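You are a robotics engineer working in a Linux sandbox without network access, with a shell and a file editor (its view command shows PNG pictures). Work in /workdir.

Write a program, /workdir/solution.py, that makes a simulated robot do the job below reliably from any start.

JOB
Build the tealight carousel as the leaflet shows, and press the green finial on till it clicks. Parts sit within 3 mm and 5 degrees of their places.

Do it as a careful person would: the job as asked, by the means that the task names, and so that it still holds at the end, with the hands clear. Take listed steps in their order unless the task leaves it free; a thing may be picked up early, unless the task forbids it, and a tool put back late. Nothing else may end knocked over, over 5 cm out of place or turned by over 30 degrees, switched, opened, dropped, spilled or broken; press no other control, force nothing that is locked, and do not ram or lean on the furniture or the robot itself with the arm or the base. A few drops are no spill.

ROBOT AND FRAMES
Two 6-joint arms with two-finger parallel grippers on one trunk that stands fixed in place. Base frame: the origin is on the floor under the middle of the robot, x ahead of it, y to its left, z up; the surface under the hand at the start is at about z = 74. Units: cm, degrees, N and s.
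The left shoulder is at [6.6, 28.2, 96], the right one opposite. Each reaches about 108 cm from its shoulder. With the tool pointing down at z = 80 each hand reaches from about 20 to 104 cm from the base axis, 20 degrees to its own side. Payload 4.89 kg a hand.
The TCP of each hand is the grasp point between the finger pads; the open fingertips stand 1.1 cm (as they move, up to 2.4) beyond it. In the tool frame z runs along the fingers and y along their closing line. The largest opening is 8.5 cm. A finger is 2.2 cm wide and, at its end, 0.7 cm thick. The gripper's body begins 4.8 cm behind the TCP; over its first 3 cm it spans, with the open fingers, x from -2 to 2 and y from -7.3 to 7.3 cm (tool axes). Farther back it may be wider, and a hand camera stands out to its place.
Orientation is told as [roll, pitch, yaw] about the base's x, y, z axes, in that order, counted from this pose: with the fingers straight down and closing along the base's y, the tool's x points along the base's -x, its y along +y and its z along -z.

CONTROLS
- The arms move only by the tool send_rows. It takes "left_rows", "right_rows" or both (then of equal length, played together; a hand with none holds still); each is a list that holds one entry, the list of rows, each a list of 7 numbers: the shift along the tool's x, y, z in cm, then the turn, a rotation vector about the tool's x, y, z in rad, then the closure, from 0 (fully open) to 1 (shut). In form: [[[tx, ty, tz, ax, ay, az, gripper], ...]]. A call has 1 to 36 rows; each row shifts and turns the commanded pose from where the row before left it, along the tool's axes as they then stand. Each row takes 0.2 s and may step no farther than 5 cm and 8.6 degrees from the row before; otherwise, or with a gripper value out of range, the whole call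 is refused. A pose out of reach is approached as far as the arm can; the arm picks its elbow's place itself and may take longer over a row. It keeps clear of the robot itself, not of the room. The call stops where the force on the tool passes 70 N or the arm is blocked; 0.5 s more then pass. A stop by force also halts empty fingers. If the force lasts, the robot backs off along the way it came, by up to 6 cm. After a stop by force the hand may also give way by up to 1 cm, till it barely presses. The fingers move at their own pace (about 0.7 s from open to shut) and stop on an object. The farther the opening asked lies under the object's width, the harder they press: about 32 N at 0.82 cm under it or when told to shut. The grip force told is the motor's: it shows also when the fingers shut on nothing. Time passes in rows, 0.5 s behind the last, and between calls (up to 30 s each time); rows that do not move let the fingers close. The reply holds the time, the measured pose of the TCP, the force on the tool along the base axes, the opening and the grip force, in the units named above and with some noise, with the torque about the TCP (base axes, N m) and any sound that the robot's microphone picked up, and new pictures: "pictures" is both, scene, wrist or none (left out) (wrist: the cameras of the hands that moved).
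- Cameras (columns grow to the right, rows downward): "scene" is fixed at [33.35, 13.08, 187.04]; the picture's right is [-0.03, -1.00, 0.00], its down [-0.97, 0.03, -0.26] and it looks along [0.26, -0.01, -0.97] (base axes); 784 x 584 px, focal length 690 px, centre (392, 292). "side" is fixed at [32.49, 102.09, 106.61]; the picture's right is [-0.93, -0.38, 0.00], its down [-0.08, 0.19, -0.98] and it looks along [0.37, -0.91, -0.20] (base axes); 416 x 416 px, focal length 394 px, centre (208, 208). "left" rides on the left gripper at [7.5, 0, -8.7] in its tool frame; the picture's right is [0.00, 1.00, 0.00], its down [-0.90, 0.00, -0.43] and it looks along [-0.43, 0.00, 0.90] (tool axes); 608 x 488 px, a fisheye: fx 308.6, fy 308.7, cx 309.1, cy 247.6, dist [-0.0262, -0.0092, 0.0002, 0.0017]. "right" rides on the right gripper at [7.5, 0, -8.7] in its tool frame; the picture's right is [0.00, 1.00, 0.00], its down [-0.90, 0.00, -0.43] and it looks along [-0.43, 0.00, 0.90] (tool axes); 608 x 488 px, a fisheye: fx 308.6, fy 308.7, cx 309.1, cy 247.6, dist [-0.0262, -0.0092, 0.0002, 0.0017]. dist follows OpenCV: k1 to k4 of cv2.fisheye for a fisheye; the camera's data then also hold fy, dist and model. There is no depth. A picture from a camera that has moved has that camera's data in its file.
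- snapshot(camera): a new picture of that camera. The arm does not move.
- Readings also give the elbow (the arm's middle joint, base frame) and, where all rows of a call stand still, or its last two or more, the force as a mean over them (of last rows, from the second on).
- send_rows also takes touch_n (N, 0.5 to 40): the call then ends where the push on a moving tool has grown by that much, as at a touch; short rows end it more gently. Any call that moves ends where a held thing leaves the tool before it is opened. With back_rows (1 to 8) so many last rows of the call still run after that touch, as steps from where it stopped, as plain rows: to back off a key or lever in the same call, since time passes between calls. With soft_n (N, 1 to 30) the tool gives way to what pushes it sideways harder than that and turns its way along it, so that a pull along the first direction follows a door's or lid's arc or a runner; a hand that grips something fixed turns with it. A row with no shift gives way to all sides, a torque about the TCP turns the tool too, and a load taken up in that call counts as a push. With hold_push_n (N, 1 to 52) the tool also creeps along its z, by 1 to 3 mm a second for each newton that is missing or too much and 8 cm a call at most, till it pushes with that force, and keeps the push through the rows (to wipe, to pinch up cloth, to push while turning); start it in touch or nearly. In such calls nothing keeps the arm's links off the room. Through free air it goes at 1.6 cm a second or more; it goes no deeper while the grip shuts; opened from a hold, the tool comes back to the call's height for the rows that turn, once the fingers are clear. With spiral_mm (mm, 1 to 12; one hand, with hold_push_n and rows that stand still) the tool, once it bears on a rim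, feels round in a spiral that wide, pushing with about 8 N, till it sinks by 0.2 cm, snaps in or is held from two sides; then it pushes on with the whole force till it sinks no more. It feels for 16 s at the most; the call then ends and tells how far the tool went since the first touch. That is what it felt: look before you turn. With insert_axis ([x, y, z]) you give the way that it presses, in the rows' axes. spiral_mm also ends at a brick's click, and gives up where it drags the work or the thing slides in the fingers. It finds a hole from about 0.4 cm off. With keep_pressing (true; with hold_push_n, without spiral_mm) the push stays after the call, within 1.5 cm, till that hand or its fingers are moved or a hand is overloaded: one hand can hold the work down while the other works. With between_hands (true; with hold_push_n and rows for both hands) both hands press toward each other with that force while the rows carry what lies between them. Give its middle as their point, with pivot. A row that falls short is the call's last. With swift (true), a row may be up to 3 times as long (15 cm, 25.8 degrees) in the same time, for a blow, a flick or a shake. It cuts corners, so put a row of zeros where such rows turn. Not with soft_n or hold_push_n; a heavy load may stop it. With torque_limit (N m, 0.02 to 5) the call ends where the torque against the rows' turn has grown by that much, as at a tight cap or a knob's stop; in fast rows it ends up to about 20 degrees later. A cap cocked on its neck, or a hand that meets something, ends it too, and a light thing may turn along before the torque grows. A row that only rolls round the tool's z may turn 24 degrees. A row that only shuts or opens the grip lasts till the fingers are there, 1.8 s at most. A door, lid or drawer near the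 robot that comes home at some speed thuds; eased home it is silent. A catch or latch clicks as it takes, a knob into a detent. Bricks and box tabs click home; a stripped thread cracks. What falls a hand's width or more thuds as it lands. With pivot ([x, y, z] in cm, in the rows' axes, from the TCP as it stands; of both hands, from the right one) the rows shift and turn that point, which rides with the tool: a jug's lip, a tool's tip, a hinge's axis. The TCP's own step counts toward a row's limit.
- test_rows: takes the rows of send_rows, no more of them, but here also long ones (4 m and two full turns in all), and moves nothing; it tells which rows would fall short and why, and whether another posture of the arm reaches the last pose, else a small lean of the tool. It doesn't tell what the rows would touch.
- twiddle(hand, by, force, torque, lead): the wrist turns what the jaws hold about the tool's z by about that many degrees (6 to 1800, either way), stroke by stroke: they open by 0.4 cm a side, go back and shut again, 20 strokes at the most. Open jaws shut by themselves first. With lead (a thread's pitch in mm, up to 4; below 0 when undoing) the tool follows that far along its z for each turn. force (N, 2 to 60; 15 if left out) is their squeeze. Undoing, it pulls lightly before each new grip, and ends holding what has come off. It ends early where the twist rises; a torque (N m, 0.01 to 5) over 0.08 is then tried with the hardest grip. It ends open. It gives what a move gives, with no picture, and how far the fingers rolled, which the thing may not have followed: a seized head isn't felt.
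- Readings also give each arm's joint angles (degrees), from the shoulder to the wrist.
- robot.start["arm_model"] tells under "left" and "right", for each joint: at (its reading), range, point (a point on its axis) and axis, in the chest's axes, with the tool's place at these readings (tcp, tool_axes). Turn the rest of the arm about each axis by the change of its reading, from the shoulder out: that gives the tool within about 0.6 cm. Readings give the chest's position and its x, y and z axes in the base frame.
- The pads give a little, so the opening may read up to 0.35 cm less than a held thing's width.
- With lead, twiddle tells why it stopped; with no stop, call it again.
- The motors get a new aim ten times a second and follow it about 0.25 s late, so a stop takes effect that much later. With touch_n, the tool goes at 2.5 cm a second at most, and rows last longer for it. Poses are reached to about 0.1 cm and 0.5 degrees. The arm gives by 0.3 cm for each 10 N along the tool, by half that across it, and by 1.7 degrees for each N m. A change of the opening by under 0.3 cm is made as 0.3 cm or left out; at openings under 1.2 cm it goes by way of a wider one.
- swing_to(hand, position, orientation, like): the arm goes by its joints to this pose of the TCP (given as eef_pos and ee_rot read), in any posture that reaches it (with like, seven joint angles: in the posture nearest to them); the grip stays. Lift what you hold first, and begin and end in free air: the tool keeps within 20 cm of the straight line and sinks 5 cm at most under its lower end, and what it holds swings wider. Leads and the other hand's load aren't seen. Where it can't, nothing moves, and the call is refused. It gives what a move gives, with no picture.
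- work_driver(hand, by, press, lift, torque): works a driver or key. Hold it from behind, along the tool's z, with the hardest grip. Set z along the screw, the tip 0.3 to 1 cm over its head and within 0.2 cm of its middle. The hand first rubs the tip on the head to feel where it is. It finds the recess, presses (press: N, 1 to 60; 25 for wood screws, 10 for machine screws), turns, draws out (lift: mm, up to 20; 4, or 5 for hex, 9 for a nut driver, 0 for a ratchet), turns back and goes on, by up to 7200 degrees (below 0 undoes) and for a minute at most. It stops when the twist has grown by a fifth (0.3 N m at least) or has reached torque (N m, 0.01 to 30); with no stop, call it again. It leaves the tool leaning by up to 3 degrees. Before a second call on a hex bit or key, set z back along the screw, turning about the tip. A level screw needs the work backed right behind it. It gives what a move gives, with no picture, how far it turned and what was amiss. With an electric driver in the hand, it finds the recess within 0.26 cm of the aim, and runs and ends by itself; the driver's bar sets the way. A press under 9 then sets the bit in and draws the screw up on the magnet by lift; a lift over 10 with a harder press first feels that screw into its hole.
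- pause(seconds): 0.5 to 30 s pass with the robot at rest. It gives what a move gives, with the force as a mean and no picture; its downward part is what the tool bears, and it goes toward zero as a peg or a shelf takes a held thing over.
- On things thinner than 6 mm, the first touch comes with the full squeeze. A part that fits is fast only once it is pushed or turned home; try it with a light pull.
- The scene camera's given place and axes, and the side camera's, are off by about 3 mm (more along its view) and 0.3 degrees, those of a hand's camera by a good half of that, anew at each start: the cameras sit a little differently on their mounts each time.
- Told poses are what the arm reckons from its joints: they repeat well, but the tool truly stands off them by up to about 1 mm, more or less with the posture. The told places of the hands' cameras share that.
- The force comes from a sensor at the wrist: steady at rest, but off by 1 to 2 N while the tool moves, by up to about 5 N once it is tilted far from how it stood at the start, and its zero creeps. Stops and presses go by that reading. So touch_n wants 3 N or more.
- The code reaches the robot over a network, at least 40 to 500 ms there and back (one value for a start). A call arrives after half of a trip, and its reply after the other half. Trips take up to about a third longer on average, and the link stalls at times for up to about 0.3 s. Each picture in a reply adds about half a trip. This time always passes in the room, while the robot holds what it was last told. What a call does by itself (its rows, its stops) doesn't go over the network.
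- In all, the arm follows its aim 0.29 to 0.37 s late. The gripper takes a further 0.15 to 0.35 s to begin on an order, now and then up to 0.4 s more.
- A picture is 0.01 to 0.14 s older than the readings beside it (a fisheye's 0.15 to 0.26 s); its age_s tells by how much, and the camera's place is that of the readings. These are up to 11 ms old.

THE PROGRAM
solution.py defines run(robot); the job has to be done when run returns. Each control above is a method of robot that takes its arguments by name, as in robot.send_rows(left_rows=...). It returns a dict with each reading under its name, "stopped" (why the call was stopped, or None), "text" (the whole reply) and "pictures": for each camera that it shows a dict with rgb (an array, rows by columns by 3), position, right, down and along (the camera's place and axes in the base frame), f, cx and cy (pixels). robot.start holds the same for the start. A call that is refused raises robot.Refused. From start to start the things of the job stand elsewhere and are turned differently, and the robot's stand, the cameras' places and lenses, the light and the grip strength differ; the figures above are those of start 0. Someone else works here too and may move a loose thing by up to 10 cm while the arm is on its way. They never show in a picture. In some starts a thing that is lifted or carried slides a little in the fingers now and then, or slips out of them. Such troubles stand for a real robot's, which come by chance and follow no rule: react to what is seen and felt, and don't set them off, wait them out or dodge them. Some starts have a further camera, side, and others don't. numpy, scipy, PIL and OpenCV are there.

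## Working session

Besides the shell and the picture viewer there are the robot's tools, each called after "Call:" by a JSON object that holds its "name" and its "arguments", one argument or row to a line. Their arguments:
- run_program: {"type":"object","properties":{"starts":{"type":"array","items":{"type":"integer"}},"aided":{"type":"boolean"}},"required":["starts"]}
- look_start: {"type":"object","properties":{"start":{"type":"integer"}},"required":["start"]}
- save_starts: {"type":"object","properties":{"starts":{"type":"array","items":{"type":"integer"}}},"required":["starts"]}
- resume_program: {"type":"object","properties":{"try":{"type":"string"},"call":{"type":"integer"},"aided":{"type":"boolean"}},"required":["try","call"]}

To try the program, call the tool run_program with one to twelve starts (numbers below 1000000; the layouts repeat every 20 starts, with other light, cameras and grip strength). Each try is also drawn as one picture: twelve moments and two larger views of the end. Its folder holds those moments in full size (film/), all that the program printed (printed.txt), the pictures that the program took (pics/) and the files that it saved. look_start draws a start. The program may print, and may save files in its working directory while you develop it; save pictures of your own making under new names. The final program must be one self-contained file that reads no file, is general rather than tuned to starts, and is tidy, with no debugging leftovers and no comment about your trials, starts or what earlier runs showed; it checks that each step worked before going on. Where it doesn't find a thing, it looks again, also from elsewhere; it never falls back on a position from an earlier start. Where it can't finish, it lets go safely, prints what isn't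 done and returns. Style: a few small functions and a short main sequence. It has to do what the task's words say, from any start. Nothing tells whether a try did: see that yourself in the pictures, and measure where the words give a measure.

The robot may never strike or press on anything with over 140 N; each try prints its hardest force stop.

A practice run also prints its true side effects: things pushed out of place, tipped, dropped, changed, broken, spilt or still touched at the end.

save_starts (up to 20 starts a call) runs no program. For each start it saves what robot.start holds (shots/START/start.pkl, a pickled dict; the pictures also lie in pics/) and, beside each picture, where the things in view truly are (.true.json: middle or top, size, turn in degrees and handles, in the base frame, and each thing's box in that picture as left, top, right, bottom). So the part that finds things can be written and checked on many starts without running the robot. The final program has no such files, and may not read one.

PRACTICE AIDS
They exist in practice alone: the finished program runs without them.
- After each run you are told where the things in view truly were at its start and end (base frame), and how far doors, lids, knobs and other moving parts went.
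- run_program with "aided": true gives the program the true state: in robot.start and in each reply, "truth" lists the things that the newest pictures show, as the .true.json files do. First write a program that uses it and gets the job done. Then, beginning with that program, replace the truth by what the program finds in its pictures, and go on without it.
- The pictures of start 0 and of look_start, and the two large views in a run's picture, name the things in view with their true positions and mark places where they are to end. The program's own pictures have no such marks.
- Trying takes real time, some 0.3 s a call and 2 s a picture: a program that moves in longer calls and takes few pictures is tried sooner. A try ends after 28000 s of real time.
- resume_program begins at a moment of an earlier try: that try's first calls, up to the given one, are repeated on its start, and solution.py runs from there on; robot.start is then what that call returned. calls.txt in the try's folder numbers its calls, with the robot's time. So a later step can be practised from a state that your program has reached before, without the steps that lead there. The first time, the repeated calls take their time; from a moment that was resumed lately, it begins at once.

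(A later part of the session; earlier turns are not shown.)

```bash
cd /workdir/dev; cat p8_job.py
```

```text
from p7_plan import *
from dbg import log


# ---------------------------------------------------------------- moving and looking

def travel(cell, hand, goal):
    hand.go(between(hand.tool, goal, 1.0) if near(hand.tool, goal, 1.5, 6) else plan_route(cell, hand, goal))


def park(cell, *hands):
    for hand in hands:
        if not hand.held and not near(hand.tool, home(hand.side), 2, 20):
            travel(cell, hand, home(hand.side))


def look_at(cell, point, distance, sights=(Z,), screens=()):
    plan = plan_view(cell, point, distance, np.array(sights), screens)
    if not plan.hand:
        raise Trouble("no hand gets a view")
    park(cell, cell.other(plan.hand))
    plan.hand.opening = OPEN
    travel(cell, plan.hand, plan.pose)
    return cell.look(plan.hand)


def try_look(cell, *aim):
    """A list with the view that look_at gives, or an empty one if no hand gets there."""
    try:
        return [look_at(cell, *aim)]
    except Trouble:
        log("noview", None, *cell.hands)
        return []


def sights_of(thing):
    """From where a thing is best seen. Only one end, seen aslant, tells which way up a mast or a tealight is."""
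    if thing.kind not in (MAST, TEALIGHT):
        return [Z]
    axis = thing.pose[:3, 2]
    return circle(1, 1.8, 12) if abs(axis[2]) > 0.5 else [Z + axis, Z - axis]


def locate(cell, thing, distance=11.0):
    """Finds a thing from close by, looking from two sides if it does not simply rest on the table."""
    kind = thing.kind
    others = [other for other in cell.things if not other.stands_on(thing) and other.kind is not LEAFLET]
    views = try_look(cell, thing.middle, distance, sights_of(thing), others)
    if not views:
        return False
    poses = resting_poses(kind, thing.middle, others)
    if kind in STEPS:
        poses += [seat for seat in cell.seats(kind) if norm(apply(seat, kind.shape.middle) - thing.middle) < 3]
    fit = identify(views, kind, poses, 3, others)
    log("locate", views[0], fit, kind)
    if kind in STEPS and fit.score < (0.65 if kind is MAST else 0.75) + 0.05 * min(thing.tries, 3):
        aside = [sight for sight in circle(1, 1.1, 12) if angle(sight, views[0].eye - thing.middle) > 35]
        views += try_look(cell, thing.middle, distance, aside, others)
    if len(views) == 2:
        fit = find_tumbled(views, kind, thing.middle, others)
        log("tumbled", views, fit, kind)
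    if fit.score < (0.5 if kind in STEPS else 0.6):
        return False
    cell.relocate(thing, turned_like(kind, right_way_up(views, kind, fit.pose, others), thing.pose))
    log("wick" if kind is TEALIGHT else "peg", None, by_wick.log, round(thing.pose[2, 2], 1)) if kind in (TEALIGHT, VANE) else 0
    measure_neighbours(cell, views, thing)
    return True


def measure_neighbours(cell, views, thing):
    """Refines the poses of the loose things that a hand has to pass on its way to this one."""
    for other in cell.loose():
        if other.kind is not LEAFLET and 0 < norm(other.middle - thing.middle) < other.kind.shape.radius + 11:
            fit = judge(views, other.kind, other.pose, pose(other.middle), (0.5, 0.5, 0.04, 0.5, 0.5, 3),
                        cell.without(other), (10, 7, 4, 3, 2))
            if fit.score > 0.65:
                cell.relocate(other, fit.pose)


def turned_like(kind, T, before):
    """Of the poses that look like T, the one nearest to the pose before."""
    if kind not in SYMMETRY or min(T[2, 2], before[2, 2]) < 0.9:
        return T
    return T @ turn(Z, heading(before) - heading(T) - wrap(heading(before) - heading(T), SYMMETRY[kind]))


def survey(cell):
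    """Checks the loose things in the fixed camera's picture, and searches it for those that have moved."""
    def moved():
        return [thing for thing in cell.loose() if not still_there(view, thing, cell.without(thing))]

    view = cell.overview()
    if len(cell.things) == sum(STOCK.values()) and not moved():
        return
    park(cell, *cell.hands)
    view, base = cell.overview(), cell.find(BASE)
    gone = moved()
    if not base:
        cell.wall, cell.cloth = find_wall(view), np.vstack([cell.cloth, find_cloth(view)])
    log("moved", None, [(thing.kind.name, thing.middle.round(1)) for thing in gone])
    cell.things = cell.without(*gone)
    for kind, count in STOCK.items():
        earlier = [thing for thing in gone if thing.kind is kind]
        others = [thing for thing in cell.things if not any(thing.stands_on(old) for old in earlier)]
        found = search(view, kind, count - sum(thing.kind is kind for thing in cell.things), others)
        cell.things += found + earlier[len(found):]
        if kind is BASE and earlier and found:
            cell.things[-1] = base
            cell.relocate(base, turned_like(BASE, found[0].pose, base.pose))
    log("survey", view, cell.things)
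    if not cell.find(BASE):
        raise Trouble("the base is not in sight")
    if base in (None, *gone):
        seen = cell.find(BASE).middle
        if locate(cell, cell.find(BASE), 14) and not base:
            cell.scene_error = pose(cell.find(BASE).middle - seen)
            for thing in cell.without(cell.find(BASE)):
                thing.pose = cell.scene_error @ thing.pose


def sightings(cell, kind):
    """Where loose parts of a kind seem to be: in the fixed camera's pictures, then in a hand's, all over the table."""
    for _ in range(3):
        survey(cell)
        loose = [thing for thing in cell.loose() if thing.kind is kind]
        yield from sorted(loose, key=lambda thing: 50 * thing.tries + norm(thing.middle - cell.find(BASE).middle))[:1]
    spots = box(range(34, 95, 18), range(-40, 60, 22), [TABLE])
    for spot in spots[np.argsort(norm(spots - cell.find(BASE).middle))]:
        for view in try_look(cell, spot, 16):
            for part in search(view, kind, 1, cell.things):
                cell.things.append(part)
                yield part


def seek(cell, kind):
    for part in sightings(cell, kind):
        if locate(cell, part):
            return part
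        cell.things.remove(part)
        cell.vary(0.4)
    raise Trouble(f"no loose {kind.name} is in sight")


def measure(cell, view, thing, sideways, height, tilt):
    """Refines the pose of a thing that is where it is thought to be, with so much doubt, unless it is hidden."""
    def refined(poses):
        doubt = (sideways, sideways, height, tilt, tilt, spin)
        return best(judge([view], kind, T, pose(T[:3, 3]), doubt, others) for T in poses)

    kind, others = thing.kind, cell.without(thing)
    spin = 3 if kind is not HUB else 8 if len(cell.built(VANE)) < 6 else 0.1  # Only open holes show the hub's turn.
    if len(view.outline(kind.shape, thing.pose, others)[0]) < 40:
        return
    fit = refined(thing.pose @ turn(Z, yaw) for yaw in ((0, -2, 2) if kind is BASE else [0]))
    if fit.score < 0.72:
        poses = [thing.pose @ turn(Z, yaw) for yaw in (range(-24, 25, 6) if kind in SYMMETRY and spin > 1 else [0])]
        other = refined(guess.pose for guess in match(view, view.evidence(kind, others), kind.marks, poses, 1.5))
        fit = other if other.score > fit.score + 0.05 else fit
    log("measure", view, fit, thing.kind, thing.pose)
    if fit.score < 0.5:
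        raise Trouble(f"the {kind.name} is not where it was")
    cell.relocate(thing, fit.pose)


def check_seating(cell, view, part, height, tilt):
    """Makes sure that a part sits in a seat. Where the view leaves doubt, a closer look decides."""
    part.host, seat = None, part.pose
    with contextlib.suppress(Trouble):
        measure(cell, view, part, 0.1, height, tilt)
        if cell.settle(part):
            return
    cell.relocate(part, seat)
    if not (locate(cell, part) and cell.settle(part)):
        raise Trouble(f"the {part.kind.name} does not sit right")


def measure_held(cell, views, hand):
    part, others = hand.held, cell.without(hand.held)
    fit = find_grip(views, hand, others)
    log("held", views, fit, part.kind, part.pose, hand.tool)
    if fit.score < 0.45:
        raise Trouble(f"the {part.kind.name} does not show in the fingers")
    hand.hold(part, right_way_up(views, part.kind, fit.pose, others), hand.width)
    log("wick" if part.kind is TEALIGHT else "peg", None, by_wick.log, round(part.pose[2, 2], 1)) if part.kind in (TEALIGHT, VANE) else 0


def look_from_beside(cell, hand, host):
    """The other hand's view of a held part, if it gets one, brought into line with the host under that part."""
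    views = try_look(cell, hand.held.pose[:3, 3], 9, [side * hand.tool[:3, 1] + 0.7 * Z for side in (1, -1)])
    for view in views:
        fit = refine([view], *host.figure, pose(host.middle), (0.12, 0.12, 0.12, 0.01, 0.01, 0.01), cell.without(host))
        log("side", view, fit, host.kind, host.pose)
        if fit.score > 0.5:
            view.camera = host.pose @ inv(fit.pose) @ view.camera
    return views


# ---------------------------------------------------------------- handling

def push_out(cell, part):
    """Pushes a part away from what hems it in, if there is a way."""
    for start, way in pushes(cell, part):
        _, hand, _, tool = plan_poking(cell, part, start, way)
        if hand:
            park(cell, cell.other(hand))
            hand.opening = 0
            travel(cell, hand, shift(z=3) @ tool)
            log("push", None, hand, way.round(1), round(angle(tool[:3, 2], -Z)))
            if hand.feel(tool, 0.3):
                hand.feel(pose(way) @ tool, 0.4)
            log("pushed", None, hand, (hand.tool - tool)[:3, 3].round(1))
            return hand.move(shift(z=3) @ hand.tool, 0.6)


def pick(cell, part, lift=4.0):
    part.tries += 1
    _, hand, grip, _ = plan = plan_pick(cell, part)
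    if not hand:
        push_out(cell, part)
        raise Trouble(f"the {part.kind.name} could not be gripped where it lay")
    log("pick", None, plan)
    park(cell, cell.other(hand))
    hand.opening = min(grip.width + grip.spare, OPEN)
    travel(cell, hand, part.pose @ grip.tool @ shift(z=-HOVER))
    measure(cell, cell.look(hand), part, 0.5, 0.03, 0.3)
    take(hand, part, grip)
    hand.move(shift(z=lift) @ hand.tool, 0.6)
    return hand


def take(hand, part, grip):
    """Closes in on a part from just behind its grip, feeling the way, and shuts the fingers on it."""
    goal = part.pose @ grip.tool
    hand.move(goal @ shift(z=-HOVER + 1), 1.0)
    arrived = hand.feel(goal, 0.4) or norm(hand.tool[:3, 3] - goal[:3, 3]) < 0.3
    if not (arrived and hand.squeeze(part.kind, grip.width)):
        log("missed", None, hand)
        hand.set_opening(grip.width + grip.spare)
        hand.move(hand.tool @ shift(z=-HOVER), 1.0)
        raise Trouble(f"the {hand.name} hand did not get hold of the {part.kind.name}")
    log("taken", None, hand, goal)
    hand.hold(part, hand.tool @ inv(grip.tool), grip.width)


def let_go(hand, retreat):
    hand.held = None
    hand.set_opening(max(hand.width + RELEASE, 1.4))
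    hand.move(retreat, 0.8)


def hand_over(cell, giver, plan):
    """Passes the part on, unless it has slid so far that the hands would meet."""
    part, taker = giver.held, plan.hand
    park(cell, taker)
    travel(cell, giver, plan.pose @ inv(giver.grip))
    view = cell.look(giver)
    taker.opening = min(plan.grip.width + plan.grip.spare, OPEN)
    travel(cell, taker, part.pose @ plan.grip.tool @ shift(z=-HOVER))
    measure_held(cell, [view, cell.look(taker)], giver)
    tools = backed(part.pose @ plan.grip.tool, 0, 1.5, 3.5)
    free = clearance(obstacles(cell, part, [giver]), tools, taker.opening).min() > -0.1
    if free and near(taker.tool, tools[-1], 10, 60) and strain(taker, tools[None]) < np.inf:
        take(taker, part, plan.grip)
        let_go(giver, giver.tool @ shift(z=-HOVER))
        park(cell, giver)


def lower(hand):
    """Lowers the held part till it rests on something, and lets go."""
    height = apply(hand.held.pose, hand.held.kind.shape.corners)[:, 2].min() - TABLE
    hand.feel(shift(z=0.05 - height) @ hand.tool, 0.25)
    log("down", None, hand)
    let_go(hand, shift(z=HOVER) @ hand.tool)


def set_down(cell, hand):
    park(cell, cell.other(hand))
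    plan = plan_setting_down(cell, obstacles(cell, hand.held), hand, hand.actual_grip())
    if not plan.hand:
        raise Trouble(f"there is no room to set the {hand.held.kind.name} down")
    travel(cell, hand, shift(z=3) @ plan.pose @ inv(hand.grip))
    lower(hand)


def take_off(cell, part):
    """Takes a built part off and lays it out. If what it sits in comes along, both are put back."""
    host, part.host, lift = part.host, None, STEPS[part.kind].depth + 0.3
    hand = pick(cell, part, lift)
    try:
        measure(cell, cell.look(hand), host, 0.1, 0.03, 0.3)
    except Trouble:
        hand.feel(shift(z=-lift) @ hand.tool, 0.2)
        let_go(hand, shift(z=HOVER) @ hand.tool)
        part.host = host
        raise
    hand.move(shift(z=2) @ hand.tool, 0.6)
    set_down(cell, hand)


def under_rotor(cell, part):
    return norm((part.middle - cell.find(BASE).middle)[:2]) < 17.5 and part.tries < 5


def uncover(cell, part):
    """Lays out a part that lies under the rotor. If it is out of reach again, what is built is taken off for it."""
    tops = cell.built(VANE) + cell.built(TEALIGHT) + cell.built(MAST) * (not cell.built(SPINDLE))
    for top in sorted(tops, key=lambda top: (top.kind is not VANE, norm((top.middle - part.middle)[:2]))):
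        if not part.tries or plan_pick(cell, part).hand:
            break
        take_off(cell, top)
    set_down(cell, pick(cell, part))


def line_up(cell, hand):
    """Brings the held part over its seat and returns that seat, or None if the grip does not suit any.

    The host is measured from a little aside, where the part hides nothing, and again from just above.
    """
    part, step = hand.held, STEPS[hand.held.kind]
    host, seat, around = cell.find(step.host), None, obstacles(cell, hand.held)
    for height, aside in ((3.5, 4.5), (1.5, 0)):
        seat = plan_placing(cell, around, hand, part.kind, hand.actual_grip(), seat).pose
        if seat is None:
            return None
        over = seat @ shift(z=step.depth + height) @ inv(hand.grip)
        tools = np.array([pose(-share * aside * unit(over[:3, 0] * (1, 1, 0))) @ over for share in (1, 0.6, 0.3)])
        free = (clearance(around, tools, hand.width, hand.side) > 0.5) & (strain(hand, tools[:, None]) < np.inf)
        travel(cell, hand, [*tools[free], over][0])
        view = cell.look(hand)
        measure(cell, view, cell.find(BASE), 0.3, 0.03, 0.05)
        if host.kind is not BASE:
            measure(cell, view, host, 0.1, 0.03, 0.3)
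        around = obstacles(cell, part)
    measure_held(cell, [view, *look_from_beside(cell, hand, host)], hand)
    park(cell, cell.other(hand))
    return plan_placing(cell, around, hand, part.kind, hand.actual_grip(), seat).pose


def square_rotor(cell, hand):
    """Turns the hub by the vane in it till it stands to the rings as in the leaflet; returns that turn."""
    hub = cell.find(HUB)
    drift = wrap(heading(hub.pose) - heading(cell.find(BASE).pose), 30)
    change = hub.pose @ turn(Z, -drift) @ inv(hub.pose)
    hand.move(change @ hand.tool, 0.2)
    cell.relocate(hub, change @ hub.pose)
    return change


def put_in(cell, hand):
    """Lowers the held part into its seat and lets go, unless it stops short; tells whether it is in."""
    part, step = hand.held, STEPS[hand.held.kind]
    park(cell, cell.other(hand))
    seat = line_up(cell, hand)
    if seat is None:
        return False

    def tool_at(height):
        return seat @ shift(z=height) @ inv(hand.grip)

    travel(cell, hand, tool_at(step.depth + 1))
    hand.move(tool_at(step.depth + 0.35), 0.1)
    if hand.feel(tool_at(max(step.depth - 0.5, 0)), 0.08):
        hand.feel(tool_at(-0.5), 0.2)
    log("in", None, hand, inv(seat) @ part.pose)
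    if (inv(seat) @ part.pose)[2, 3] > step.slack:
        hand.move(tool_at(step.depth + 2), 0.5)
        hand.whim += 0.3
        return False
    if part.kind is VANE:
        seat = square_rotor(cell, hand) @ seat
    let_go(hand, shift(z=HOVER) @ hand.tool)
    part.pose = seat
    check_seating(cell, cell.look(hand), part, 0.1, 1)
    log("seated", None, inv(seat) @ part.pose)
    return True


def install(cell, kind):
    """One go at one part: it is picked up, passed on or laid out anew as need be, and put in."""
    log("install", None, kind.name, len(cell.built(kind)))
    for _ in range(7):
        hand = next((hand for hand in cell.hands if hand.held), None)
        if not hand:
            part = seek(cell, kind)
            if cell.settle(part):
                return
            if under_rotor(cell, part) and not plan_pick(cell, part).hand:
                return uncover(cell, part)
            hand = pick(cell, part)
        around, grip = obstacles(cell, hand.held), hand.actual_grip()
        if grip.final and plan_placing(cell, around, hand, kind, grip).hand:
            if put_in(cell, hand):
                return
            continue
        plan = plan_handover(cell, around, hand, kind, grip, placing_costs(cell, around, kind))
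        log("handover", None, plan)
        if plan.cost < SETTING_DOWN + 1:
            hand_over(cell, hand, plan)
        else:
            set_down(cell, hand)
    raise Trouble(f"no good grip on the {kind.name}")


def press(cell, finial):
    """Presses the finial straight down with the shut fingertips till it clicks; each new go may press harder."""
    finial.tries += 1
    _, hand, _, tool = plan_poking(cell, finial, apply(finial.pose, 3.4 * Z), -0.2 * Z)
    if not hand:
        raise Trouble("no hand reaches the finial's top")
    park(cell, cell.other(hand))
    hand.opening = 0
    travel(cell, hand, shift(z=3) @ tool)
    hand.move(shift(z=0.8) @ tool, 0.4)
    idle = hand.force[2]
    hand.feel(shift(z=-0.6) @ tool, 0.1)
    down = 0.2 * unit(-Z - tool[2, 2] * tool[:3, 2])  # The arm gives twice as much along the tool as across it.
    for steps in range(1, 21):
        hand.follow([pose(down) @ hand.tool])
        log("press", None, hand, inv(tool) @ hand.tool, cell.clicked)
        if cell.clicked or hand.reply["stopped"] or hand.force[2] - idle > min(18 + 8 * finial.tries, 54):
            break
    hand.follow(between(hand.tool, pose(-steps * down) @ hand.tool, 0.4))
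    hand.move(shift(z=3) @ tool, 0.6)
    log("pressed", None, hand, [h.sounds for h in cell.hands])
    if not cell.clicked:
        raise Trouble("the finial did not click")


def check_free_seats(cell, view, kind):
    """Notes a part that shows in a seat thought free, for a closer look. The rest of its kind are searched anew."""
    others = [thing for thing in cell.things if thing.host or thing.kind is not kind]
    for seat in cell.seats(kind)[::len(kind.spins)]:
        fit = judge([view], kind, seat, seat, (0.1, 0.1, 0.1, 1, 1, 3), others, colour=0.5)
        log("freeseat", None, kind.name, round(fit.score, 2))
        if fit.score > 0.7:
            cell.things = others + [Thing(kind, seat)]


def inspect(cell):
    """Looks the carousel over from above; a part that is not in its place counts as loose again."""
    parts = [part for kind in STEPS for part in cell.built(kind)]
    if not parts:
        return
    view = look_at(cell, np.r_[cell.find(BASE).middle[:2], parts[-1].middle[2]], 12)
    measure(cell, view, cell.find(BASE), 0.3, 0.03, 0.05)
    if vanes := cell.built(VANE):
        hub = cell.find(HUB)
        cell.relocate(hub, hub.pose @ turn(Z, find_turn(view, hub, vanes, cell.without(*vanes))))
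    for part in parts:
        shown = [len(view.outline(*part.figure, others)[0]) for others in (cell.without(part), ())]
        if shown[0] > 0.6 * shown[1] and not (part.kind is FINIAL and cell.clicked):
            check_seating(cell, view, part, 0.02, 0.2)
    if kind := cell.next_kind():
        check_free_seats(cell, view, kind)


def empty_hands(cell):
    for hand in cell.hands:
        if hand.held:
            set_down(cell, hand)


# ---------------------------------------------------------------- the job

def build(cell):
    """Takes stock of what is done, and does the rest in the leaflet's order."""
    survey(cell)
    empty_hands(cell)
    inspect(cell)
    while kind := cell.next_kind():
        if kind is VANE and cell.find(FINIAL) in cell.loose() and under_rotor(cell, cell.find(FINIAL)):
            uncover(cell, seek(cell, FINIAL))
        else:
            install(cell, kind)
        for hand in cell.hands:
            hand.whim = 0.0
    if not cell.clicked:
        press(cell, cell.find(FINIAL))
    inspect(cell)


def withdraw(cell):
    try:
        empty_hands(cell)
    finally:
        for hand in cell.hands:
            if hand.held:
                lower(hand)
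    park(cell, *cell.hands)


def persist(cell, work, tries):
    """Takes the work up again after each trouble, till there have been so many with no part put in between."""
    failures = Counter()
    while max(failures.values(), default=0) < tries:
        try:
            return work(cell)
        except Exception as trouble:
            import traceback; isinstance(trouble, (Trouble, cell.robot.Refused)) or print(traceback.format_exc()[-300:])  # DEBUG
            print(f"Trouble: {trouble}.")
            log("TROUBLE", None, trouble, *cell.hands)
            failures[sum(thing.host is not None for thing in cell.things)] += 1
            cell.vary(0.4)


def run(robot):
    cell = Cell(robot)
    persist(cell, build, 10)
    persist(cell, withdraw, 4)
    undone = [f"{left} x {kind.name}" for kind in STEPS if (left := STOCK[kind] - len(cell.built(kind)))]
    undone += ["the finial's click"] * (not cell.clicked)
    print("Not done: " + ", ".join(undone) if undone else "The carousel is built, and the finial has clicked on.")
```

```bash
cd /workdir/dev; cat lg.sh; grep -n "DROP\|TROUBLE" ../runs/043_start0/log.txt | cut -c1-200 | head -20; echo; awk '/DROP.*mast/{f=1} f{print; n++} n>16{exit}' ../runs/043_start0/log.txt | cut -c1-330
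```

```text
#!/bin/bash
# lg.sh RUN START FROM TO
sed -n "$3,$4p" /workdir/runs/$(printf %03d $1)_start$2/log.txt | sed -E 's/ f [0-9.]+ F \[[^]]*\]//g; s/TROUBLE (.*)$/TROUBLE \1/; s/([ (-])0\./\1./g; s/STOP row [0-9]+ \((left|right) hand\)/STOP/g' | cut -c1-${5:-150}
43:43 DROP ('tealight', 2) -0.3
44:44 TROUBLE left t=183.2 gap 4.47 f 0.1 F [-0.8, -0.3, 0.3] at [59. 12. 79.] right t=175.0 gap 8.53 f 0.1 F [-0.3, -0.1, 0.4] at [ 33. -58. 106.] forced drop ('tealight', 2)  
78:78 DROP ('mast', 0) -0.3
79:79 TROUBLE left t=309.1 gap 2.87 f 0.0 F [-0.6, -0.3, 0.1] at [64.  8. 89.] right t=300.7 gap 8.53 f 0.1 F [-0.1, 0.0, -0.1] at [ 33. -58. 106.] forced drop ('mast', 0)  
81:81 TROUBLE left t=313.4 gap 8.53 f 0.1 F [0.0, 0.1, 0.0] at [67.  5. 88.] right t=300.7 gap 8.53 f 0.1 F [-0.1, 0.0, -0.1] at [ 33. -58. 106.] the base is not where it was  
83:83 TROUBLE left t=319.3 gap 8.53 f 0.1 F [0.7, -0.1, -0.4] at [67.  5. 88.] right t=300.7 gap 8.53 f 0.1 F [-0.1, 0.0, -0.1] at [ 33. -58. 106.] the base is not where it was  
85:85 TROUBLE left t=326.2 gap 8.53 f 0.0 F [0.1, 0.8, -0.1] at [64.  4. 88.] right t=300.7 gap 8.53 f 0.1 F [-0.1, 0.0, -0.1] at [ 33. -58. 106.] the base is not where it was  
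87:87 TROUBLE left t=332.5 gap 8.53 f 0.1 F [-0.3, -0.4, -0.2] at [60.  8. 88.] right t=300.7 gap 8.53 f 0.1 F [-0.1, 0.0, -0.1] at [ 33. -58. 106.] the base is not where it was  
89:89 TROUBLE left t=337.9 gap 8.53 f 0.0 F [-0.3, -0.2, -0.7] at [58.  8. 93.] right t=300.7 gap 8.53 f 0.1 F [-0.1, 0.0, -0.1] at [ 33. -58. 106.] the base is not where it was  
91:91 TROUBLE left t=345.8 gap 8.53 f 0.1 F [0.0, 0.1, 0.2] at [64.  4. 88.] right t=300.7 gap 8.53 f 0.1 F [-0.1, 0.0, -0.1] at [ 33. -58. 106.] the base is not where it was  
93:93 TROUBLE left t=352.7 gap 8.53 f 0.1 F [-0.2, -0.3, 0.2] at [61.  5. 88.] right t=300.7 gap 8.53 f 0.1 F [-0.1, 0.0, -0.1] at [ 33. -58. 106.] the base is not where it was  
95:95 TROUBLE left t=358.5 gap 8.53 f 0.0 F [-0.7, -0.3, -0.1] at [60.  8. 88.] right t=300.7 gap 8.53 f 0.1 F [-0.1, 0.0, -0.1] at [ 33. -58. 106.] the base is not where it was  
97:97 TROUBLE left t=364.5 gap 8.53 f 0.0 F [-0.4, 0.2, -0.6] at [60.  4. 93.] right t=300.7 gap 8.53 f 0.1 F [-0.1, 0.0, -0.1] at [ 33. -58. 106.] the base is not where it was  

78 DROP ('mast', 0) -0.3
79 TROUBLE left t=309.1 gap 2.87 f 0.0 F [-0.6, -0.3, 0.1] at [64.  8. 89.] right t=300.7 gap 8.53 f 0.1 F [-0.1, 0.0, -0.1] at [ 33. -58. 106.] forced drop ('mast', 0)  
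80 measure base -1.12 (63.79 7.81 74.17) yaw 93.6 tilt 0.2 d [ 0.03 -0.03  0.01]
81 TROUBLE left t=313.4 gap 8.53 f 0.1 F [0.0, 0.1, 0.0] at [67.  5. 88.] right t=300.7 gap 8.53 f 0.1 F [-0.1, 0.0, -0.1] at [ 33. -58. 106.] the base is not where it was  
82 measure base -1.09 (63.80 7.81 74.18) yaw 93.6 tilt 0.2 d [ 0.04 -0.03  0.02]
83 TROUBLE left t=319.3 gap 8.53 f 0.1 F [0.7, -0.1, -0.4] at [67.  5. 88.] right t=300.7 gap 8.53 f 0.1 F [-0.1, 0.0, -0.1] at [ 33. -58. 106.] the base is not where it was  
84 measure base -1.15 (63.80 7.81 74.17) yaw 93.8 tilt 0.2 d [ 0.04 -0.02  0.01]
85 TROUBLE left t=326.2 gap 8.53 f 0.0 F [0.1, 0.8, -0.1] at [64.  4. 88.] right t=300.7 gap 8.53 f 0.1 F [-0.1, 0.0, -0.1] at [ 33. -58. 106.] the base is not where it was  
86 measure base -1.12 (63.75 7.82 74.16) yaw 93.7 tilt 0.2 d [-0.01 -0.01  0.  ]
87 TROUBLE left t=332.5 gap 8.53 f 0.1 F [-0.3, -0.4, -0.2] at [60.  8. 88.] right t=300.7 gap 8.53 f 0.1 F [-0.1, 0.0, -0.1] at [ 33. -58. 106.] the base is not where it was  
88 measure base -1.11 (63.77 7.85 74.15) yaw 93.6 tilt 0.2 d [ 0.01  0.01 -0.01]
89 TROUBLE left t=337.9 gap 8.53 f 0.0 F [-0.3, -0.2, -0.7] at [58.  8. 93.] right t=300.7 gap 8.53 f 0.1 F [-0.1, 0.0, -0.1] at [ 33. -58. 106.] the base is not where it was  
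90 measure base -1.12 (63.77 7.81 74.17) yaw 93.6 tilt 0.2 d [ 0.01 -0.03  0.01]
91 TROUBLE left t=345.8 gap 8.53 f 0.1 F [0.0, 0.1, 0.2] at [64.  4. 88.] right t=300.7 gap 8.53 f 0.1 F [-0.1, 0.0, -0.1] at [ 33. -58. 106.] the base is not where it was  
92 measure base -1.10 (63.75 7.80 74.16) yaw 93.7 tilt 0.2 d [-0.01 -0.04  0.  ]
93 TROUBLE left t=352.7 gap 8.53 f 0.1 F [-0.2, -0.3, 0.2] at [61.  5. 88.] right t=300.7 gap 8.53 f 0.1 F [-0.1, 0.0, -0.1] at [ 33. -58. 106.] the base is not where it was  
94 measure base -1.11 (63.76 7.84 74.16) yaw 93.7 tilt 0.2 d [0. 0. 0.]
```

```bash
cd /workdir/dev; cat p4_vision.py
```

```text
from p3_parts import *


# ---------------------------------------------------------------- pictures

HUES = {"wood": (24, 46, 0.2), "brown": (-12, 46, 0.17), "red": (-20, 12, 0.16), "green": (64, 170, 0.14),
        "brass": (34, 62, 0.25), "teal": (160, 198, 0.4)}
Fit = namedtuple("Fit", "score pose")


def best(fits):
    return max(fits, key=lambda fit: fit.score)


class View:
    """A picture, its camera's pose, and the shapes of the robot that may screen off a part of it."""

    def __init__(self, picture, camera, screens, hand=None):
        self.lens, self.camera, self.screens, self.hand = picture, camera, screens, hand
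        self.centre = np.array([picture["cx"], picture["cy"]])
        self.image = cv2.GaussianBlur(picture["rgb"].astype(np.float32), (0, 0), 0.6)
        self.washed_out = cv2.erode(np.uint8(self.image.min(2) > 245), np.ones((7, 7), np.uint8)) > 0

    @property
    def eye(self):
        return self.camera[:3, 3]

    def spread(self, off_axis):
        """How far from the picture's centre, in focal lengths, a ray at this angle lands."""
        if "dist" not in self.lens:
            return np.tan(np.minimum(off_axis, 1.4))
        return off_axis * np.polyval([*self.lens["dist"][::-1], 1], off_axis ** 2)

    def project(self, points):
        local = apply(inv(self.camera), points)
        spread = self.spread(np.arctan2(norm(local[..., :2]), local[..., 2]))
        focal = (self.lens["f"], self.lens.get("fy", self.lens["f"]))
        return unit(local[..., :2]) * spread[..., None] * focal + self.centre

    def pixels(self, points):
        """The rows and the columns of the pixels nearest to the points."""
        return np.clip(self.project(points).round().astype(int)[:, ::-1], 0, np.array(self.image.shape[:2]) - 1).T

    def sample(self, grid):
        """The picture's colours at a grid of places between its pixels."""
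        return cv2.remap(self.image, grid.astype(np.float32), None, cv2.INTER_LINEAR)

    def hit(self, pixel, point):
        """Where the ray through a pixel comes down to the height of a point."""
        offset, angles = (pixel - self.centre) / self.lens["f"], np.linspace(0, 1.4, 200)
        off_axis = np.interp(norm(offset), self.spread(angles), angles)
        ray = self.camera[:3, :3] @ np.r_[unit(offset) * np.sin(off_axis), np.cos(off_axis)]
        return self.eye + ray * (point[2] - self.eye[2]) / ray[2]

    def scale(self, point):
        return self.lens["f"] / norm(point - self.eye)

    def contour(self, solid):
        """The pixels round a convex solid, whose straight edges a fisheye bends."""
        rays = apply(aligning(solid.mean(0) - self.eye, Z), solid - self.eye)
        flat = (rays[:, :2] / np.maximum(rays[:, 2:], 0.1)).astype(np.float32)
        rim = solid[cv2.convexHull(flat, returnPoints=False)[:, 0]]
        return self.project(np.linspace(rim, np.roll(rim, -1, 0), 8, endpoint=False, axis=1).reshape(-1, 3))

    def draw(self, figures, grow=0):
        """A mask of the posed shapes."""
        mask = np.zeros(self.image.shape[:2], np.uint8)
        for shape, T in figures:
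            if angle(apply(T, shape.middle) - self.eye, self.camera[:3, 2]) < 100:
                for solid in shape.solids:
                    contour = np.clip(self.contour(apply(T, solid)), -3000, 3000)
                    cv2.fillPoly(mask, [contour.round().astype(np.int32)], 1)
        return cv2.dilate(mask, np.ones((2 * grow + 1,) * 2, np.uint8)) > 0

    def stamp(self, shape, T, zoom, half):
        """A small mask of one posed shape, centred on its middle."""
        mask, centre = np.zeros((2 * half + 1,) * 2, np.uint8), self.project(apply(T, shape.middle))
        pixels = np.round(16 * ((self.project(apply(T, shape.corners)) - centre) * zoom + half)).astype(np.int32)
        for solid in np.split(pixels, np.cumsum([len(solid) for solid in shape.solids[:-1]], dtype=int)):
            cv2.fillConvexPoly(mask, cv2.convexHull(solid), 1, shift=4)
        return mask

    def colours(self):
        """Masks of the colours, taking the bluish grey table for white."""
        brightness, balanced = self.image.max(2), self.image / (0.85, 0.92, 1.0)
        plain = (balanced.min(2) > 0.7 * balanced.max(2)) & (brightness >= np.percentile(brightness, 60))
        white = np.median(self.image[plain], 0) if plain.any() else np.full(3, 180, np.float32)
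        hue, saturation, value = cv2.split(cv2.cvtColor(self.image / white, cv2.COLOR_RGB2HSV))
        masks = {name: ((hue - low) % 360 < high - low) & (saturation > least) & (value > 0.14)
                 for name, (low, high, least) in HUES.items()}
        red = self.image[..., 0]
        around = cv2.resize(cv2.medianBlur(red[::8, ::8].astype(np.uint8), 31), red.shape[::-1])
        around = np.maximum(around, 0.9 * white[0])
        pale = np.where(self.image > 240, np.inf, self.image / white).min(2) > 0.78 * value
        masks["white"] = (red - around > 0.45 * (255 - around)) & (pale | (self.image.min(2) > 228))
        gleams = (value > 1.1) & cv2.dilate(masks["brass"].astype(np.uint8), np.ones((7, 7), np.uint8)).astype(bool)
        masks["brass"] |= gleams & masks["white"]
        masks["grey"] = (value < 0.85) & (saturation < 0.25) & (saturation > 0.02) & (np.abs(hue - 230) < 50)
        return masks

    def screened(self):
        return self.draw(self.screens, 2)

    def evidence(self, kind, others):
        """1 where the picture has the kind's colour, -1 where it has not, and between where that tells little."""
        alike = [thing.figure for thing in others if thing.kind.colour == kind.colour or thing.kind is LEAFLET
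                 or kind is SPINDLE and thing.kind.colour in ("wood", "white")]
        alike += [(RIMS, thing.pose) for thing in others if kind is SPINDLE and thing.kind is BASE]
        over_mast = [thing.figure for thing in others if kind is FINIAL and thing.kind is HUB and thing.host]
        coloured = self.colours[kind.colour] & (~self.draw(alike, 2) | self.draw(over_mast))
        doubtful = self.screened | self.draw([thing.figure for thing in others], 2)
        return np.where(coloured, 1, np.where(doubtful, -0.4, -1)).astype(np.float32)

    def shown(self, shape, T, points, others):
        """The indices of those points of a posed shape that the picture shows."""
        pixels = self.project(apply(T, points))
        inside = np.all((pixels > 8) & (pixels < np.array(self.image.shape[1::-1]) - 8), 1)
        if "dist" in self.lens:
            inside &= norm(pixels - self.centre) < 295
        shown = np.flatnonzero(inside & ~shape.hides(points, apply(inv(T), self.eye)))
        screens = self.screens + [thing.figure for thing in others]
        if screens:
            sight = unit(apply(T, shape.middle) - self.eye)
            aside = norm(np.cross([apply(place, screen.middle) - self.eye for screen, place in screens], sight))
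            for (screen, place), distance in zip(screens, aside):
                if distance < screen.radius + 1.5 * shape.radius:
                    back = inv(place)
                    shown = shown[~screen.hides(apply(back @ T, points[shown]), apply(back, self.eye), 0.08)]
        return shown

    def outline(self, shape, T, others):
        """The points on the edges that show, in the shape's frame, with their pixels and normals in the picture."""
        points, _, first, second = shape.edges.transpose(1, 0, 2)
        sight = apply(inv(T), self.eye) - points
        one, two = dot(sight, first) > 0, dot(sight, second) > 0
        edges = shape.edges[(one != two) | one & two & (dot(first, second) < 0.8)]
        edges = edges[self.shown(shape, T, edges[:, 0], others)]
        edges = edges[~self.washed_out[tuple(self.pixels(apply(T, edges[:, 0])))]]
        pixels = self.project(apply(T, edges[:, 0]))
        along = unit(self.project(apply(T, edges[:, 0] + 0.02 * edges[:, 1])) - pixels)
        return edges[:, 0], pixels, along[:, ::-1] * (-1, 1)

    def tint(self, kind, T, others):
        """Whether evenly spread pixels of a thing have its colour; those too bright to tell are left out."""
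        pitch, points = kind.marks.radius / 16, kind.marks.surface(kind.marks.radius / 16)
        pixels = self.pixels(apply(T, points[self.shown(kind.marks, T, points, others)]))
        spread = tuple(pixels[:, np.unique(pixels // (pitch * self.scale(T[:3, 3])), axis=1, return_index=True)[1]])
        coloured = self.colours[kind.colour][spread] | self.washed_out[spread] & (kind is TEALIGHT)
        return coloured[coloured | (self.image[spread][:, 0] < 250)]

    def edge_offsets(self, pixels, normals, reach):
        """How far along each normal the likeliest edge lies, in pixels; NaN where there is none."""
        if not len(pixels):
            return np.zeros(0)
        steps, profile = np.arange(-reach - 1, reach + 1.01, 0.5), 0
        for aside in (-1.5, 0, 1.5):
            grid = (pixels + aside * normals[:, ::-1] * (1, -1))[:, None] + steps[:, None] * normals[:, None]
            profile = profile + self.sample(grid) / 3
        slope, steps = norm(profile[:, 2:] - profile[:, :-2]), steps[2:-2]
        before, here, after = slope[:, :-2], slope[:, 1:-1], slope[:, 2:]
        merit = ((here >= before) & (here >= after) & (here > 6)) * np.sqrt(here) * np.exp(-1.4 * (steps / reach) ** 2)
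        offsets = steps + 0.25 * (before - after) / np.minimum(before - 2 * here + after, -1e-6)
        return np.where(merit.max(1) > 0, offsets[np.arange(len(pixels)), merit.argmax(1)], np.nan)


def match(view, evidence, shape, poses, reach=None):
    """How well the shape fits the evidence in each pose. With a reach, each is slid level to its best place."""
    middles = apply(np.array(poses), [shape.middle])[:, 0]
    centre, scale = view.project(middles.mean(0)), view.scale(middles.mean(0))
    zoom = min(1.0, 26 / (shape.radius * scale))
    half = int(1.3 * shape.radius * scale * zoom) + 4
    offsets = np.round((view.project(middles) - centre) * zoom).astype(int)
    slack = int(reach * scale * zoom) if reach else np.abs(offsets).max()
    frame = np.c_[zoom * np.eye(2), half + slack - zoom * centre]
    field = cv2.warpAffine(cv2.GaussianBlur(evidence, (0, 0), 0.4 / zoom), frame, (2 * (half + slack) + 1,) * 2)
    fits = []
    for T, middle, (column, row) in zip(poses, middles, offsets + slack):
        body = view.stamp(shape, T, zoom, half)
        ring = cv2.dilate(body, np.ones((5, 5), np.uint8)) - body
        template = np.float32(0.6 * body / max(body.sum(), 1) - 0.4 * ring / max(ring.sum(), 1))
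        if reach:
            _, score, _, spot = cv2.minMaxLoc(cv2.matchTemplate(field, template, cv2.TM_CCORR))
            fits.append(Fit(score, pose(view.hit(centre + (np.array(spot) - slack) / zoom, middle) - middle) @ T))
        else:
            fits.append(Fit(float(np.sum(field[row:row + len(body), column:column + len(body)] * template)), T))
    return fits


def refine(views, shape, T, frame, doubt, others=(), reaches=(6, 4, 3, 2, 2)):
    """Moves a shape till its edges lie on those of the pictures; the score is the share of them that do.

    doubt tells how far the pose may be off, along and about the axes of frame. In the score, the edges of
    each direction count about alike, however few they are.
    """
    def moved(step):
        return frame @ twist(step) @ inv(frame) @ T

    state, prior = np.zeros(6), np.diag(np.r_[doubt[:3], np.radians(doubt[3:])] ** -2.0)
    for reach in reaches:
        slopes, offsets, directions = [], [], []
        for view in views:
            points, pixels, normals = view.outline(shape, moved(state), others)
            offsets.append(view.edge_offsets(pixels, normals, reach))
            directions += list(4 * len(offsets) + np.round(np.arctan2(*normals.T) / np.pi * 4).astype(int) % 4)
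            slopes.append(np.stack([dot(view.project(apply(moved(state + nudge), points)) - pixels, normals) / 1e-4
                                    for nudge in 1e-4 * np.eye(6)], 1))
        slopes, offsets, step = np.vstack(slopes), np.nan_to_num(np.concatenate(offsets), nan=99), np.zeros(6)
        for _ in range(8):
            weights = (1 + ((offsets - slopes @ step) / max(0.7, reach / 3)) ** 2) ** -2 * 600 / max(len(offsets), 80)
            step = np.linalg.solve(slopes.T * weights @ slopes + prior, slopes.T * weights @ offsets - prior @ state)
        state = state + step
    shares = 1 / (np.bincount(directions + [0])[directions] + 15)
    return Fit(shares[np.abs(offsets - slopes @ step) < 0.9].sum() / max(shares.sum(), 0.8), moved(state))
```

```bash
cd /workdir/dev; cat p5_find.py
```

```text
from p4_vision import *


# ---------------------------------------------------------------- finding things

WORKTOP = Shape([box((26, 103), (-37, 64), (TABLE, TABLE + 1)), box((56, 103), (-52, -37), (TABLE, TABLE + 1))])
FLAT, FREE = (1, 1, 0.04, 0.5, 0.5, 15), (1, 1, 1, 15, 15, 15)


def resting_poses(kind, point, others):
    """The poses in which a thing may rest at a point: on the table, or on the base if that stands there."""
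    bases = [other for other in others if other.kind is BASE and kind in STEPS]
    apart = min([norm((base.middle - point)[:2]) for base in bases], default=np.inf)
    floors = [TABLE] * int(apart > 8) + [TABLE + 1.8] * int(apart < 10)
    return [shift(*point[:2], floor) @ rest for floor in floors for rest in kind.rests]


def tumbled_poses(kind, point):
    """Poses with the middle at point, in which a thing may lie or lean on another."""
    leans = [turn(Y, 90 - slope) for slope in range(-90, 91, 15)] if kind.turned else [
        turn(Y, pitch) @ turn(X, roll) for pitch in range(-30, 31, 15) for roll in range(0, 360, 30)]
    return [pose(point) @ turn(Z, yaw) @ lean @ pose(-kind.shape.middle) for lean in leans for yaw in range(0, 360, 12)]


def distinct(kind, fits, count):
    """The best so many fits that differ from each other in their turn or height."""
    def differ(A, B):
        return angle(A[:3, 2 * kind.turned:3].T, B[:3, 2 * kind.turned:3].T).max() > 25 or abs(A[2, 3] - B[2, 3]) > 0.5

    kept = []
    for fit in sorted(fits, key=lambda fit: -fit.score):
        if len(kept) < count and all(differ(fit.pose, other.pose) for other in kept):
            kept.append(fit)
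    return kept


def buried(kind, T, others):
    """The share of a thing that would be in the table or in other things."""
    points = apply(T, kind.shape.surface(kind.shape.radius / 12))
    share = np.mean(points[:, 2] < TABLE - 0.6)
    if T[2, 2] > 0.98:  # An upright thing may stand in a hole, but no hole goes down to the table.
        points = [T[:3, 3] + 0.4 * Z] if T[2, 3] < TABLE + 0.3 else []
    for other in others:
        if len(points) and norm(other.middle - points[0]) < other.kind.shape.radius + 2 * kind.shape.radius:
            share += other.contains(points).mean()
    return share


def judge(views, kind, T, frame, doubt, others, reaches=(6, 4, 3, 2, 2), colour=0.2):
    """Refines a pose; the score, up to 1, tells how well its edges and its colour agree with the pictures."""
    score, T = refine(views, kind.marks if kind is LEAFLET else kind.shape, T, frame, doubt, others, reaches)
    tints = np.concatenate([view.tint(kind, T, others) for view in views])
    colour *= kind is not TEALIGHT or T[2, 2] > 0.8  # Wax looks white only in the light from above.
    return Fit((1 - colour) * score + colour * tints.sum() / max(len(tints), 20) - 2 * buried(kind, T, others), T)


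def triangulate(views, kind, fits):
    """One fit from those that two views have of a thing in the same turn."""
    rays = [unit(apply(fit.pose, kind.marks.middle) - view.eye) for view, fit in zip(views, fits)]
    lengths = np.linalg.lstsq(np.c_[rays[0], -rays[1]], views[1].eye - views[0].eye)[0]
    one, two = (view.eye + length * ray for view, length, ray in zip(views, lengths, rays))
    T = pose((one + two) / 2 - apply(fits[0].pose, kind.marks.middle)) @ fits[0].pose
    return Fit((fits[0].score + fits[1].score) / 2 - 0.1 * norm(one - two), T)


def identify(views, kind, poses, reach, others):
    """The best of the poses, slid to its place and refined: on the table with one view, anywhere with two."""
    evidence = [view.evidence(kind, others) for view in views]
    matches = [match(view, field, kind.marks, poses, reach) for view, field in zip(views, evidence)]
    if len(views) == 1:
        guesses, doubt = distinct(kind, [Fit(score - buried(kind, T, others), T) for score, T in matches[0]], 3), FLAT
    else:
        guesses, doubt = distinct(kind, [triangulate(views, kind, pair) for pair in zip(*matches)], 10), FREE
    yaws = range(0, SYMMETRY.get(kind, 1), 8)
    guesses = [T @ turn(Z, yaw) for _, T in guesses for yaw in (yaws if T[2, 2] > 0.9 else [0])]
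    reaches = (6, 4, 3, 2, 2) if "dist" in views[0].lens or kind.shape.radius > 12 else (3, 2, 1.5)
    fits = [judge(views, kind, T, pose(apply(T, kind.shape.middle)), doubt, others, reaches, 0.5) for T in guesses]
    areas = [match(views[0], evidence[0], kind.marks, [T])[0].score for _, T in fits]
    return best(Fit(0.7 * score + 0.3 * area - 0.08 * (T[2, 2] < -0.5), T) for (score, T), area in zip(fits, areas))


def find_by_edges(views, kind, point, others):
    """The resting pose near a point that the edges bear out best, for a thing whose colour does not show."""
    span, fits = np.arange(-1.6, 1.7, 0.16), []
    slides = box(span, span, [0])
    for T in resting_poses(kind, point, others):
        strength = np.zeros(len(slides))
        for view in views:
            points, _, normals = view.outline(kind.shape, T, others)
            if len(points):
                pixels = view.project(apply(T, points) + slides[:, None])
                inner, outer = (view.sample(pixels + normals * way) for way in (1.5, -1.5))
                strength += np.minimum(norm(inner - outer), 20).mean(1)
        fits.append(Fit(strength.max(), pose(slides[strength.argmax()]) @ T))
    return best(judge(views, kind, T, pose(apply(T, kind.shape.middle)), FLAT, others, (3, 2, 2))
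                for _, T in distinct(kind, fits, 4))


def find_grip(views, hand, others):
    """Where the held part is. It may have slid along the pads or turned between them, but likelier has not."""
    kind, expected, frame = hand.held.kind, hand.held.pose, hand.tool @ shift(z=fingertip(hand.width) - 1.07)

    def merit(fit):
        return fit.score - 0.06 * norm(untwist(inv(frame) @ fit.pose @ inv(expected) @ frame) * (1, 1, 1, 3, 3, 3))

    steps = np.arange(-1.25, 1.3, 0.25)
    slides = [frame @ shift(x, 0, z) @ turn(Y, tilt) @ inv(frame) @ expected
              for x, z, tilt in box(steps, steps, range(-36, 37, 6))]
    guesses = sorted(match(views[-1], views[-1].evidence(kind, others), kind.shape, slides), key=merit, reverse=True)
    return max((judge(views, kind, T, frame, (0.2, 0.04, 0.2, 0.4, 3, 0.4), others, (8, 6, 4, 3, 2, 2))
                for T in [expected] + [guess.pose for guess in guesses[:18:3]]), key=merit)


def by_wick(views, T, others):
    """A tealight's pose with the wick on the right end. Where glare hides the wick, one that lies flat is upright."""
    facing, averted = sorted((T, T @ overturn(1.7)), key=lambda end: angle(views[-1].eye - end[:3, 3], end[:3, 2]))
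    span, patches = np.arange(-0.24, 0.25, 0.04), []
    for view in views:
        if 15 < angle(view.eye - facing[:3, 3], facing[:3, 2]) < 70 and view.hand.glare < 0.1:
            pixels = tuple(view.pixels(apply(facing, box(span, span, [1.8, 2.1]))))
            patches.append([view.image[pixels], cv2.medianBlur(view.image.astype(np.uint8), 9)[pixels]])
    by_wick.log = [round(float(np.abs(a / b.clip(1) - 1).max()), 2) for a, b in patches]  # DEBUG
    if not patches:
        return T
    (middle, wax), tip = np.concatenate(patches, 1), apply(averted, [2.3 * Z])
    flat = tip[0, 2] < TABLE - 0.3 or any(other.contains(tip)[0] for other in others)
    return facing if np.abs(middle / wax.clip(1) - 1).max() > 0.055 or flat and wax.min() > 240 else averted


def by_peg(views, T, others):
    """A vane's pose, rolled over if the views have the peg on its other side."""
    same, rolled = (judge(views, VANE, guess, guess, (0.05, 0.05, 0.05, 0.5, 0.5, 0.5), others, (3, 2)).score
                    for guess in (T, T @ overturn(1.2)))
    by_wick.log = np.round([same, rolled], 2)  # DEBUG
    return T @ overturn(1.2) if rolled > same + 0.08 else T


def by_hole(views, T, others):
    """The pose of a mast that does not stand, with the hole at the right end if a view shows either end."""
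    face = lathe((0.2, 11.5), (0.8, 11.5))
    for view, (end, other) in itertools.product(views[::-1], itertools.permutations((T, T @ overturn(11.5)))):
        aslant = angle(view.eye - apply(end, 11.5 * Z), end[:3, 2])
        if T[2, 2] < 0.95 and aslant < 75 and len(view.shown(MAST.shape, end, face, others)) == len(face):
            middle, rim = np.median(view.image[tuple(view.pixels(apply(end, face)))].sum(1).reshape(2, -1), 1)
            by_wick.log = round(aslant), round(float(middle / rim), 2)  # DEBUG
            return end if middle < 0.88 * rim else other
    return T


def right_way_up(views, kind, T, others):
    check = {TEALIGHT: by_wick, VANE: by_peg, MAST: by_hole}.get(kind)
    return check(views, T, others) if check else T


def find_turn(view, hub, vanes, others):
    """By how much the hub has turned, as the vanes in it show in a view of them all."""
    solids = [apply(inv(hub.pose) @ vane.pose, solid) for vane in vanes for solid in VANE.shape.solids[::2]]
    shape = Shape(solids, pitch=0.3)
    fits = [Fit(score - abs(yaw) / 2000, T) for yaw in range(-180, 180, 4) for score, T in
            [refine([view], shape, hub.pose @ turn(Z, yaw), hub.pose, (0.1, 0.1, 0.1, 0.5, 0.5, 3), others, (6, 4, 2))]]
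    return heading(inv(hub.pose) @ best(fits).pose) if best(fits).score > 0.5 else 0.0


def find_wall(view):
    """How far ahead the wall stands, by the edges of its foot and of its sill."""
    places, merit = np.arange(95, 112, 0.25), 0
    for x, z in ((0, TABLE), (-5.7, 90.8), (-5.4, 92.8)):
        edge, contrasts = box([x], range(-40, 10, 2), [z]), []
        for place in places:
            seen = edge[view.shown(WALL, shift(place), edge, ())] + place * X
            before, behind = (view.image[tuple(view.pixels(seen + step * (X + Z)))].sum(1) for step in (-0.25, 0.25))
            contrasts.append(abs(np.median(before - behind)) if len(seen) > 5 else 0)
        merit = merit + np.sqrt(np.convolve(contrasts, np.hanning(7), "same"))
    return places[merit.argmax()]


def find_cloth(view):
    """Points over the teal cloth, as high as the things that lie on it."""
    spots = box(range(22, 90), range(-60, -20), [TABLE + 1.5])
    teal = cv2.erode((view.colours["teal"] & ~view.screened).astype(np.uint8), np.ones((7, 7), np.uint8))
    spots = spots[np.pad(teal[1:-1, 1:-1], 1)[tuple(view.pixels(spots))] > 0]
    return np.vstack([spots + height * Z for height in (0, 1.5, 3, 4.5)])


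def still_there(view, thing, others):
    """Whether the picture bears out where a thing is thought to be, or at least does not deny it."""
    marks = thing.kind.marks
    if match(view, view.evidence(thing.kind, others), marks, [thing.pose], 1.5)[0].score > 0.35:
        return True
    return view.screened[tuple(view.pixels(apply(thing.pose, marks.corners)))].mean() > 0.3


def likeliest_point(views, kind, others, around):
    """The point, near or below the given one, at which all the views show most of the kind's colour."""
    span, heights = np.arange(-8, 8.1, 0.3), np.arange(TABLE + 0.6, max(around[2], TABLE + 4) + 2, 0.3)
    points, votes = box(around[0] + span, around[1] + span, heights), 0
    for view in views:
        blurred = cv2.GaussianBlur(view.evidence(kind, others), (0, 0), 0.6 * view.scale(around))
        votes = votes + np.pad(blurred[1:-1, 1:-1], 1, constant_values=-1)[tuple(view.pixels(points))]
    return points[votes.argmax()]


def find_tumbled(views, kind, around, others):
    """The best fit, in any pose, of a thing that two views show near a point."""
    point = likeliest_point(views, kind, others, around)
    fit = identify(views, kind, tumbled_poses(kind, point), kind.shape.radius, others)
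    if fit.score >= 0.65:
        return fit
    return best([Fit(fit.score - 0.1, fit.pose), find_by_edges(views, kind, point, others)])


def mast_in_block(view, others):
    """A list with the mast, if it stands in one of the holes of its block."""
    holes = [thing.pose @ shift(x, 0, 0.6) for thing in others if thing.kind is BLOCK for x in (2.8, -2.8)]
    fits = [judge([view], MAST, T, T, (0.4, 0.4, 0.04, 0.5, 0.5, 1), others, (3, 2, 1.5), 0.5) for T in holes]
    return [Thing(MAST, best(fits).pose)] if fits and best(fits).score > 0.5 else []


def home_in(view, evidence, kind, seed, size, others):
    """The best fit of a resting thing to a patch of its colour, of this size, round the seed."""
    widest = size / 2 + kind.shape.radius * (1 if kind is LEAFLET else 0.4)
    for reach in [min(widest, 40)] + [finer for finer in (widest / 5, widest / 25) if finer > 1.5]:
        rough = best(match(view, evidence, kind.marks, resting_poses(kind, seed, others), reach))
        seed = apply(rough.pose, kind.marks.middle)
    return identify([view], kind, resting_poses(kind, seed, others), 1.5, others) if rough.score > 0.2 else rough


def search(view, kind, count, others):
    """Up to count things of a kind on the worktop, leaving aside what the other things account for."""
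    if kind is MAST and count and (standing := mast_in_block(view, others)):
        return standing
    found, known = [], list(others)
    untried = view.draw([(WORKTOP, np.eye(4))]) & ~view.draw([(KEEP_OFF, np.eye(4))]) & ~view.draw(view.screens, 12)
    evidence = view.evidence(kind, known)
    while sum(fit.score > 0.75 for fit in found) < count:
        _, labels, stats, centres = cv2.connectedComponentsWithStats(((evidence > 0) & untried).astype(np.uint8))
        if len(stats) < 2:
            break
        blob = 1 + stats[1:, cv2.CC_STAT_AREA].argmax()
        area, seed = stats[blob, cv2.CC_STAT_AREA], view.hit(centres[blob], Z * (TABLE + min(kind.shape.middle[2], 5)))
        if area / view.scale(seed) ** 2 < 0.12 * kind.shape.radius ** 1.5:
            break
        fit = home_in(view, evidence, kind, seed, stats[blob, 2:4].max() / view.scale(seed), known)
        fresh = fit.score > 0.45 and view.draw([(kind.shape, fit.pose)])[labels > 0].sum() > 0.1 * area
        if fresh:
            found.append(fit)
            known.append(Thing(kind, fit.pose))
            evidence = view.evidence(kind, known)
        untried &= ~view.draw([(kind.shape, fit.pose)], 2) if fresh else labels != blob
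    return [Thing(kind, fit.pose) for fit in sorted(found, key=lambda fit: -fit.score)[:count]]
```

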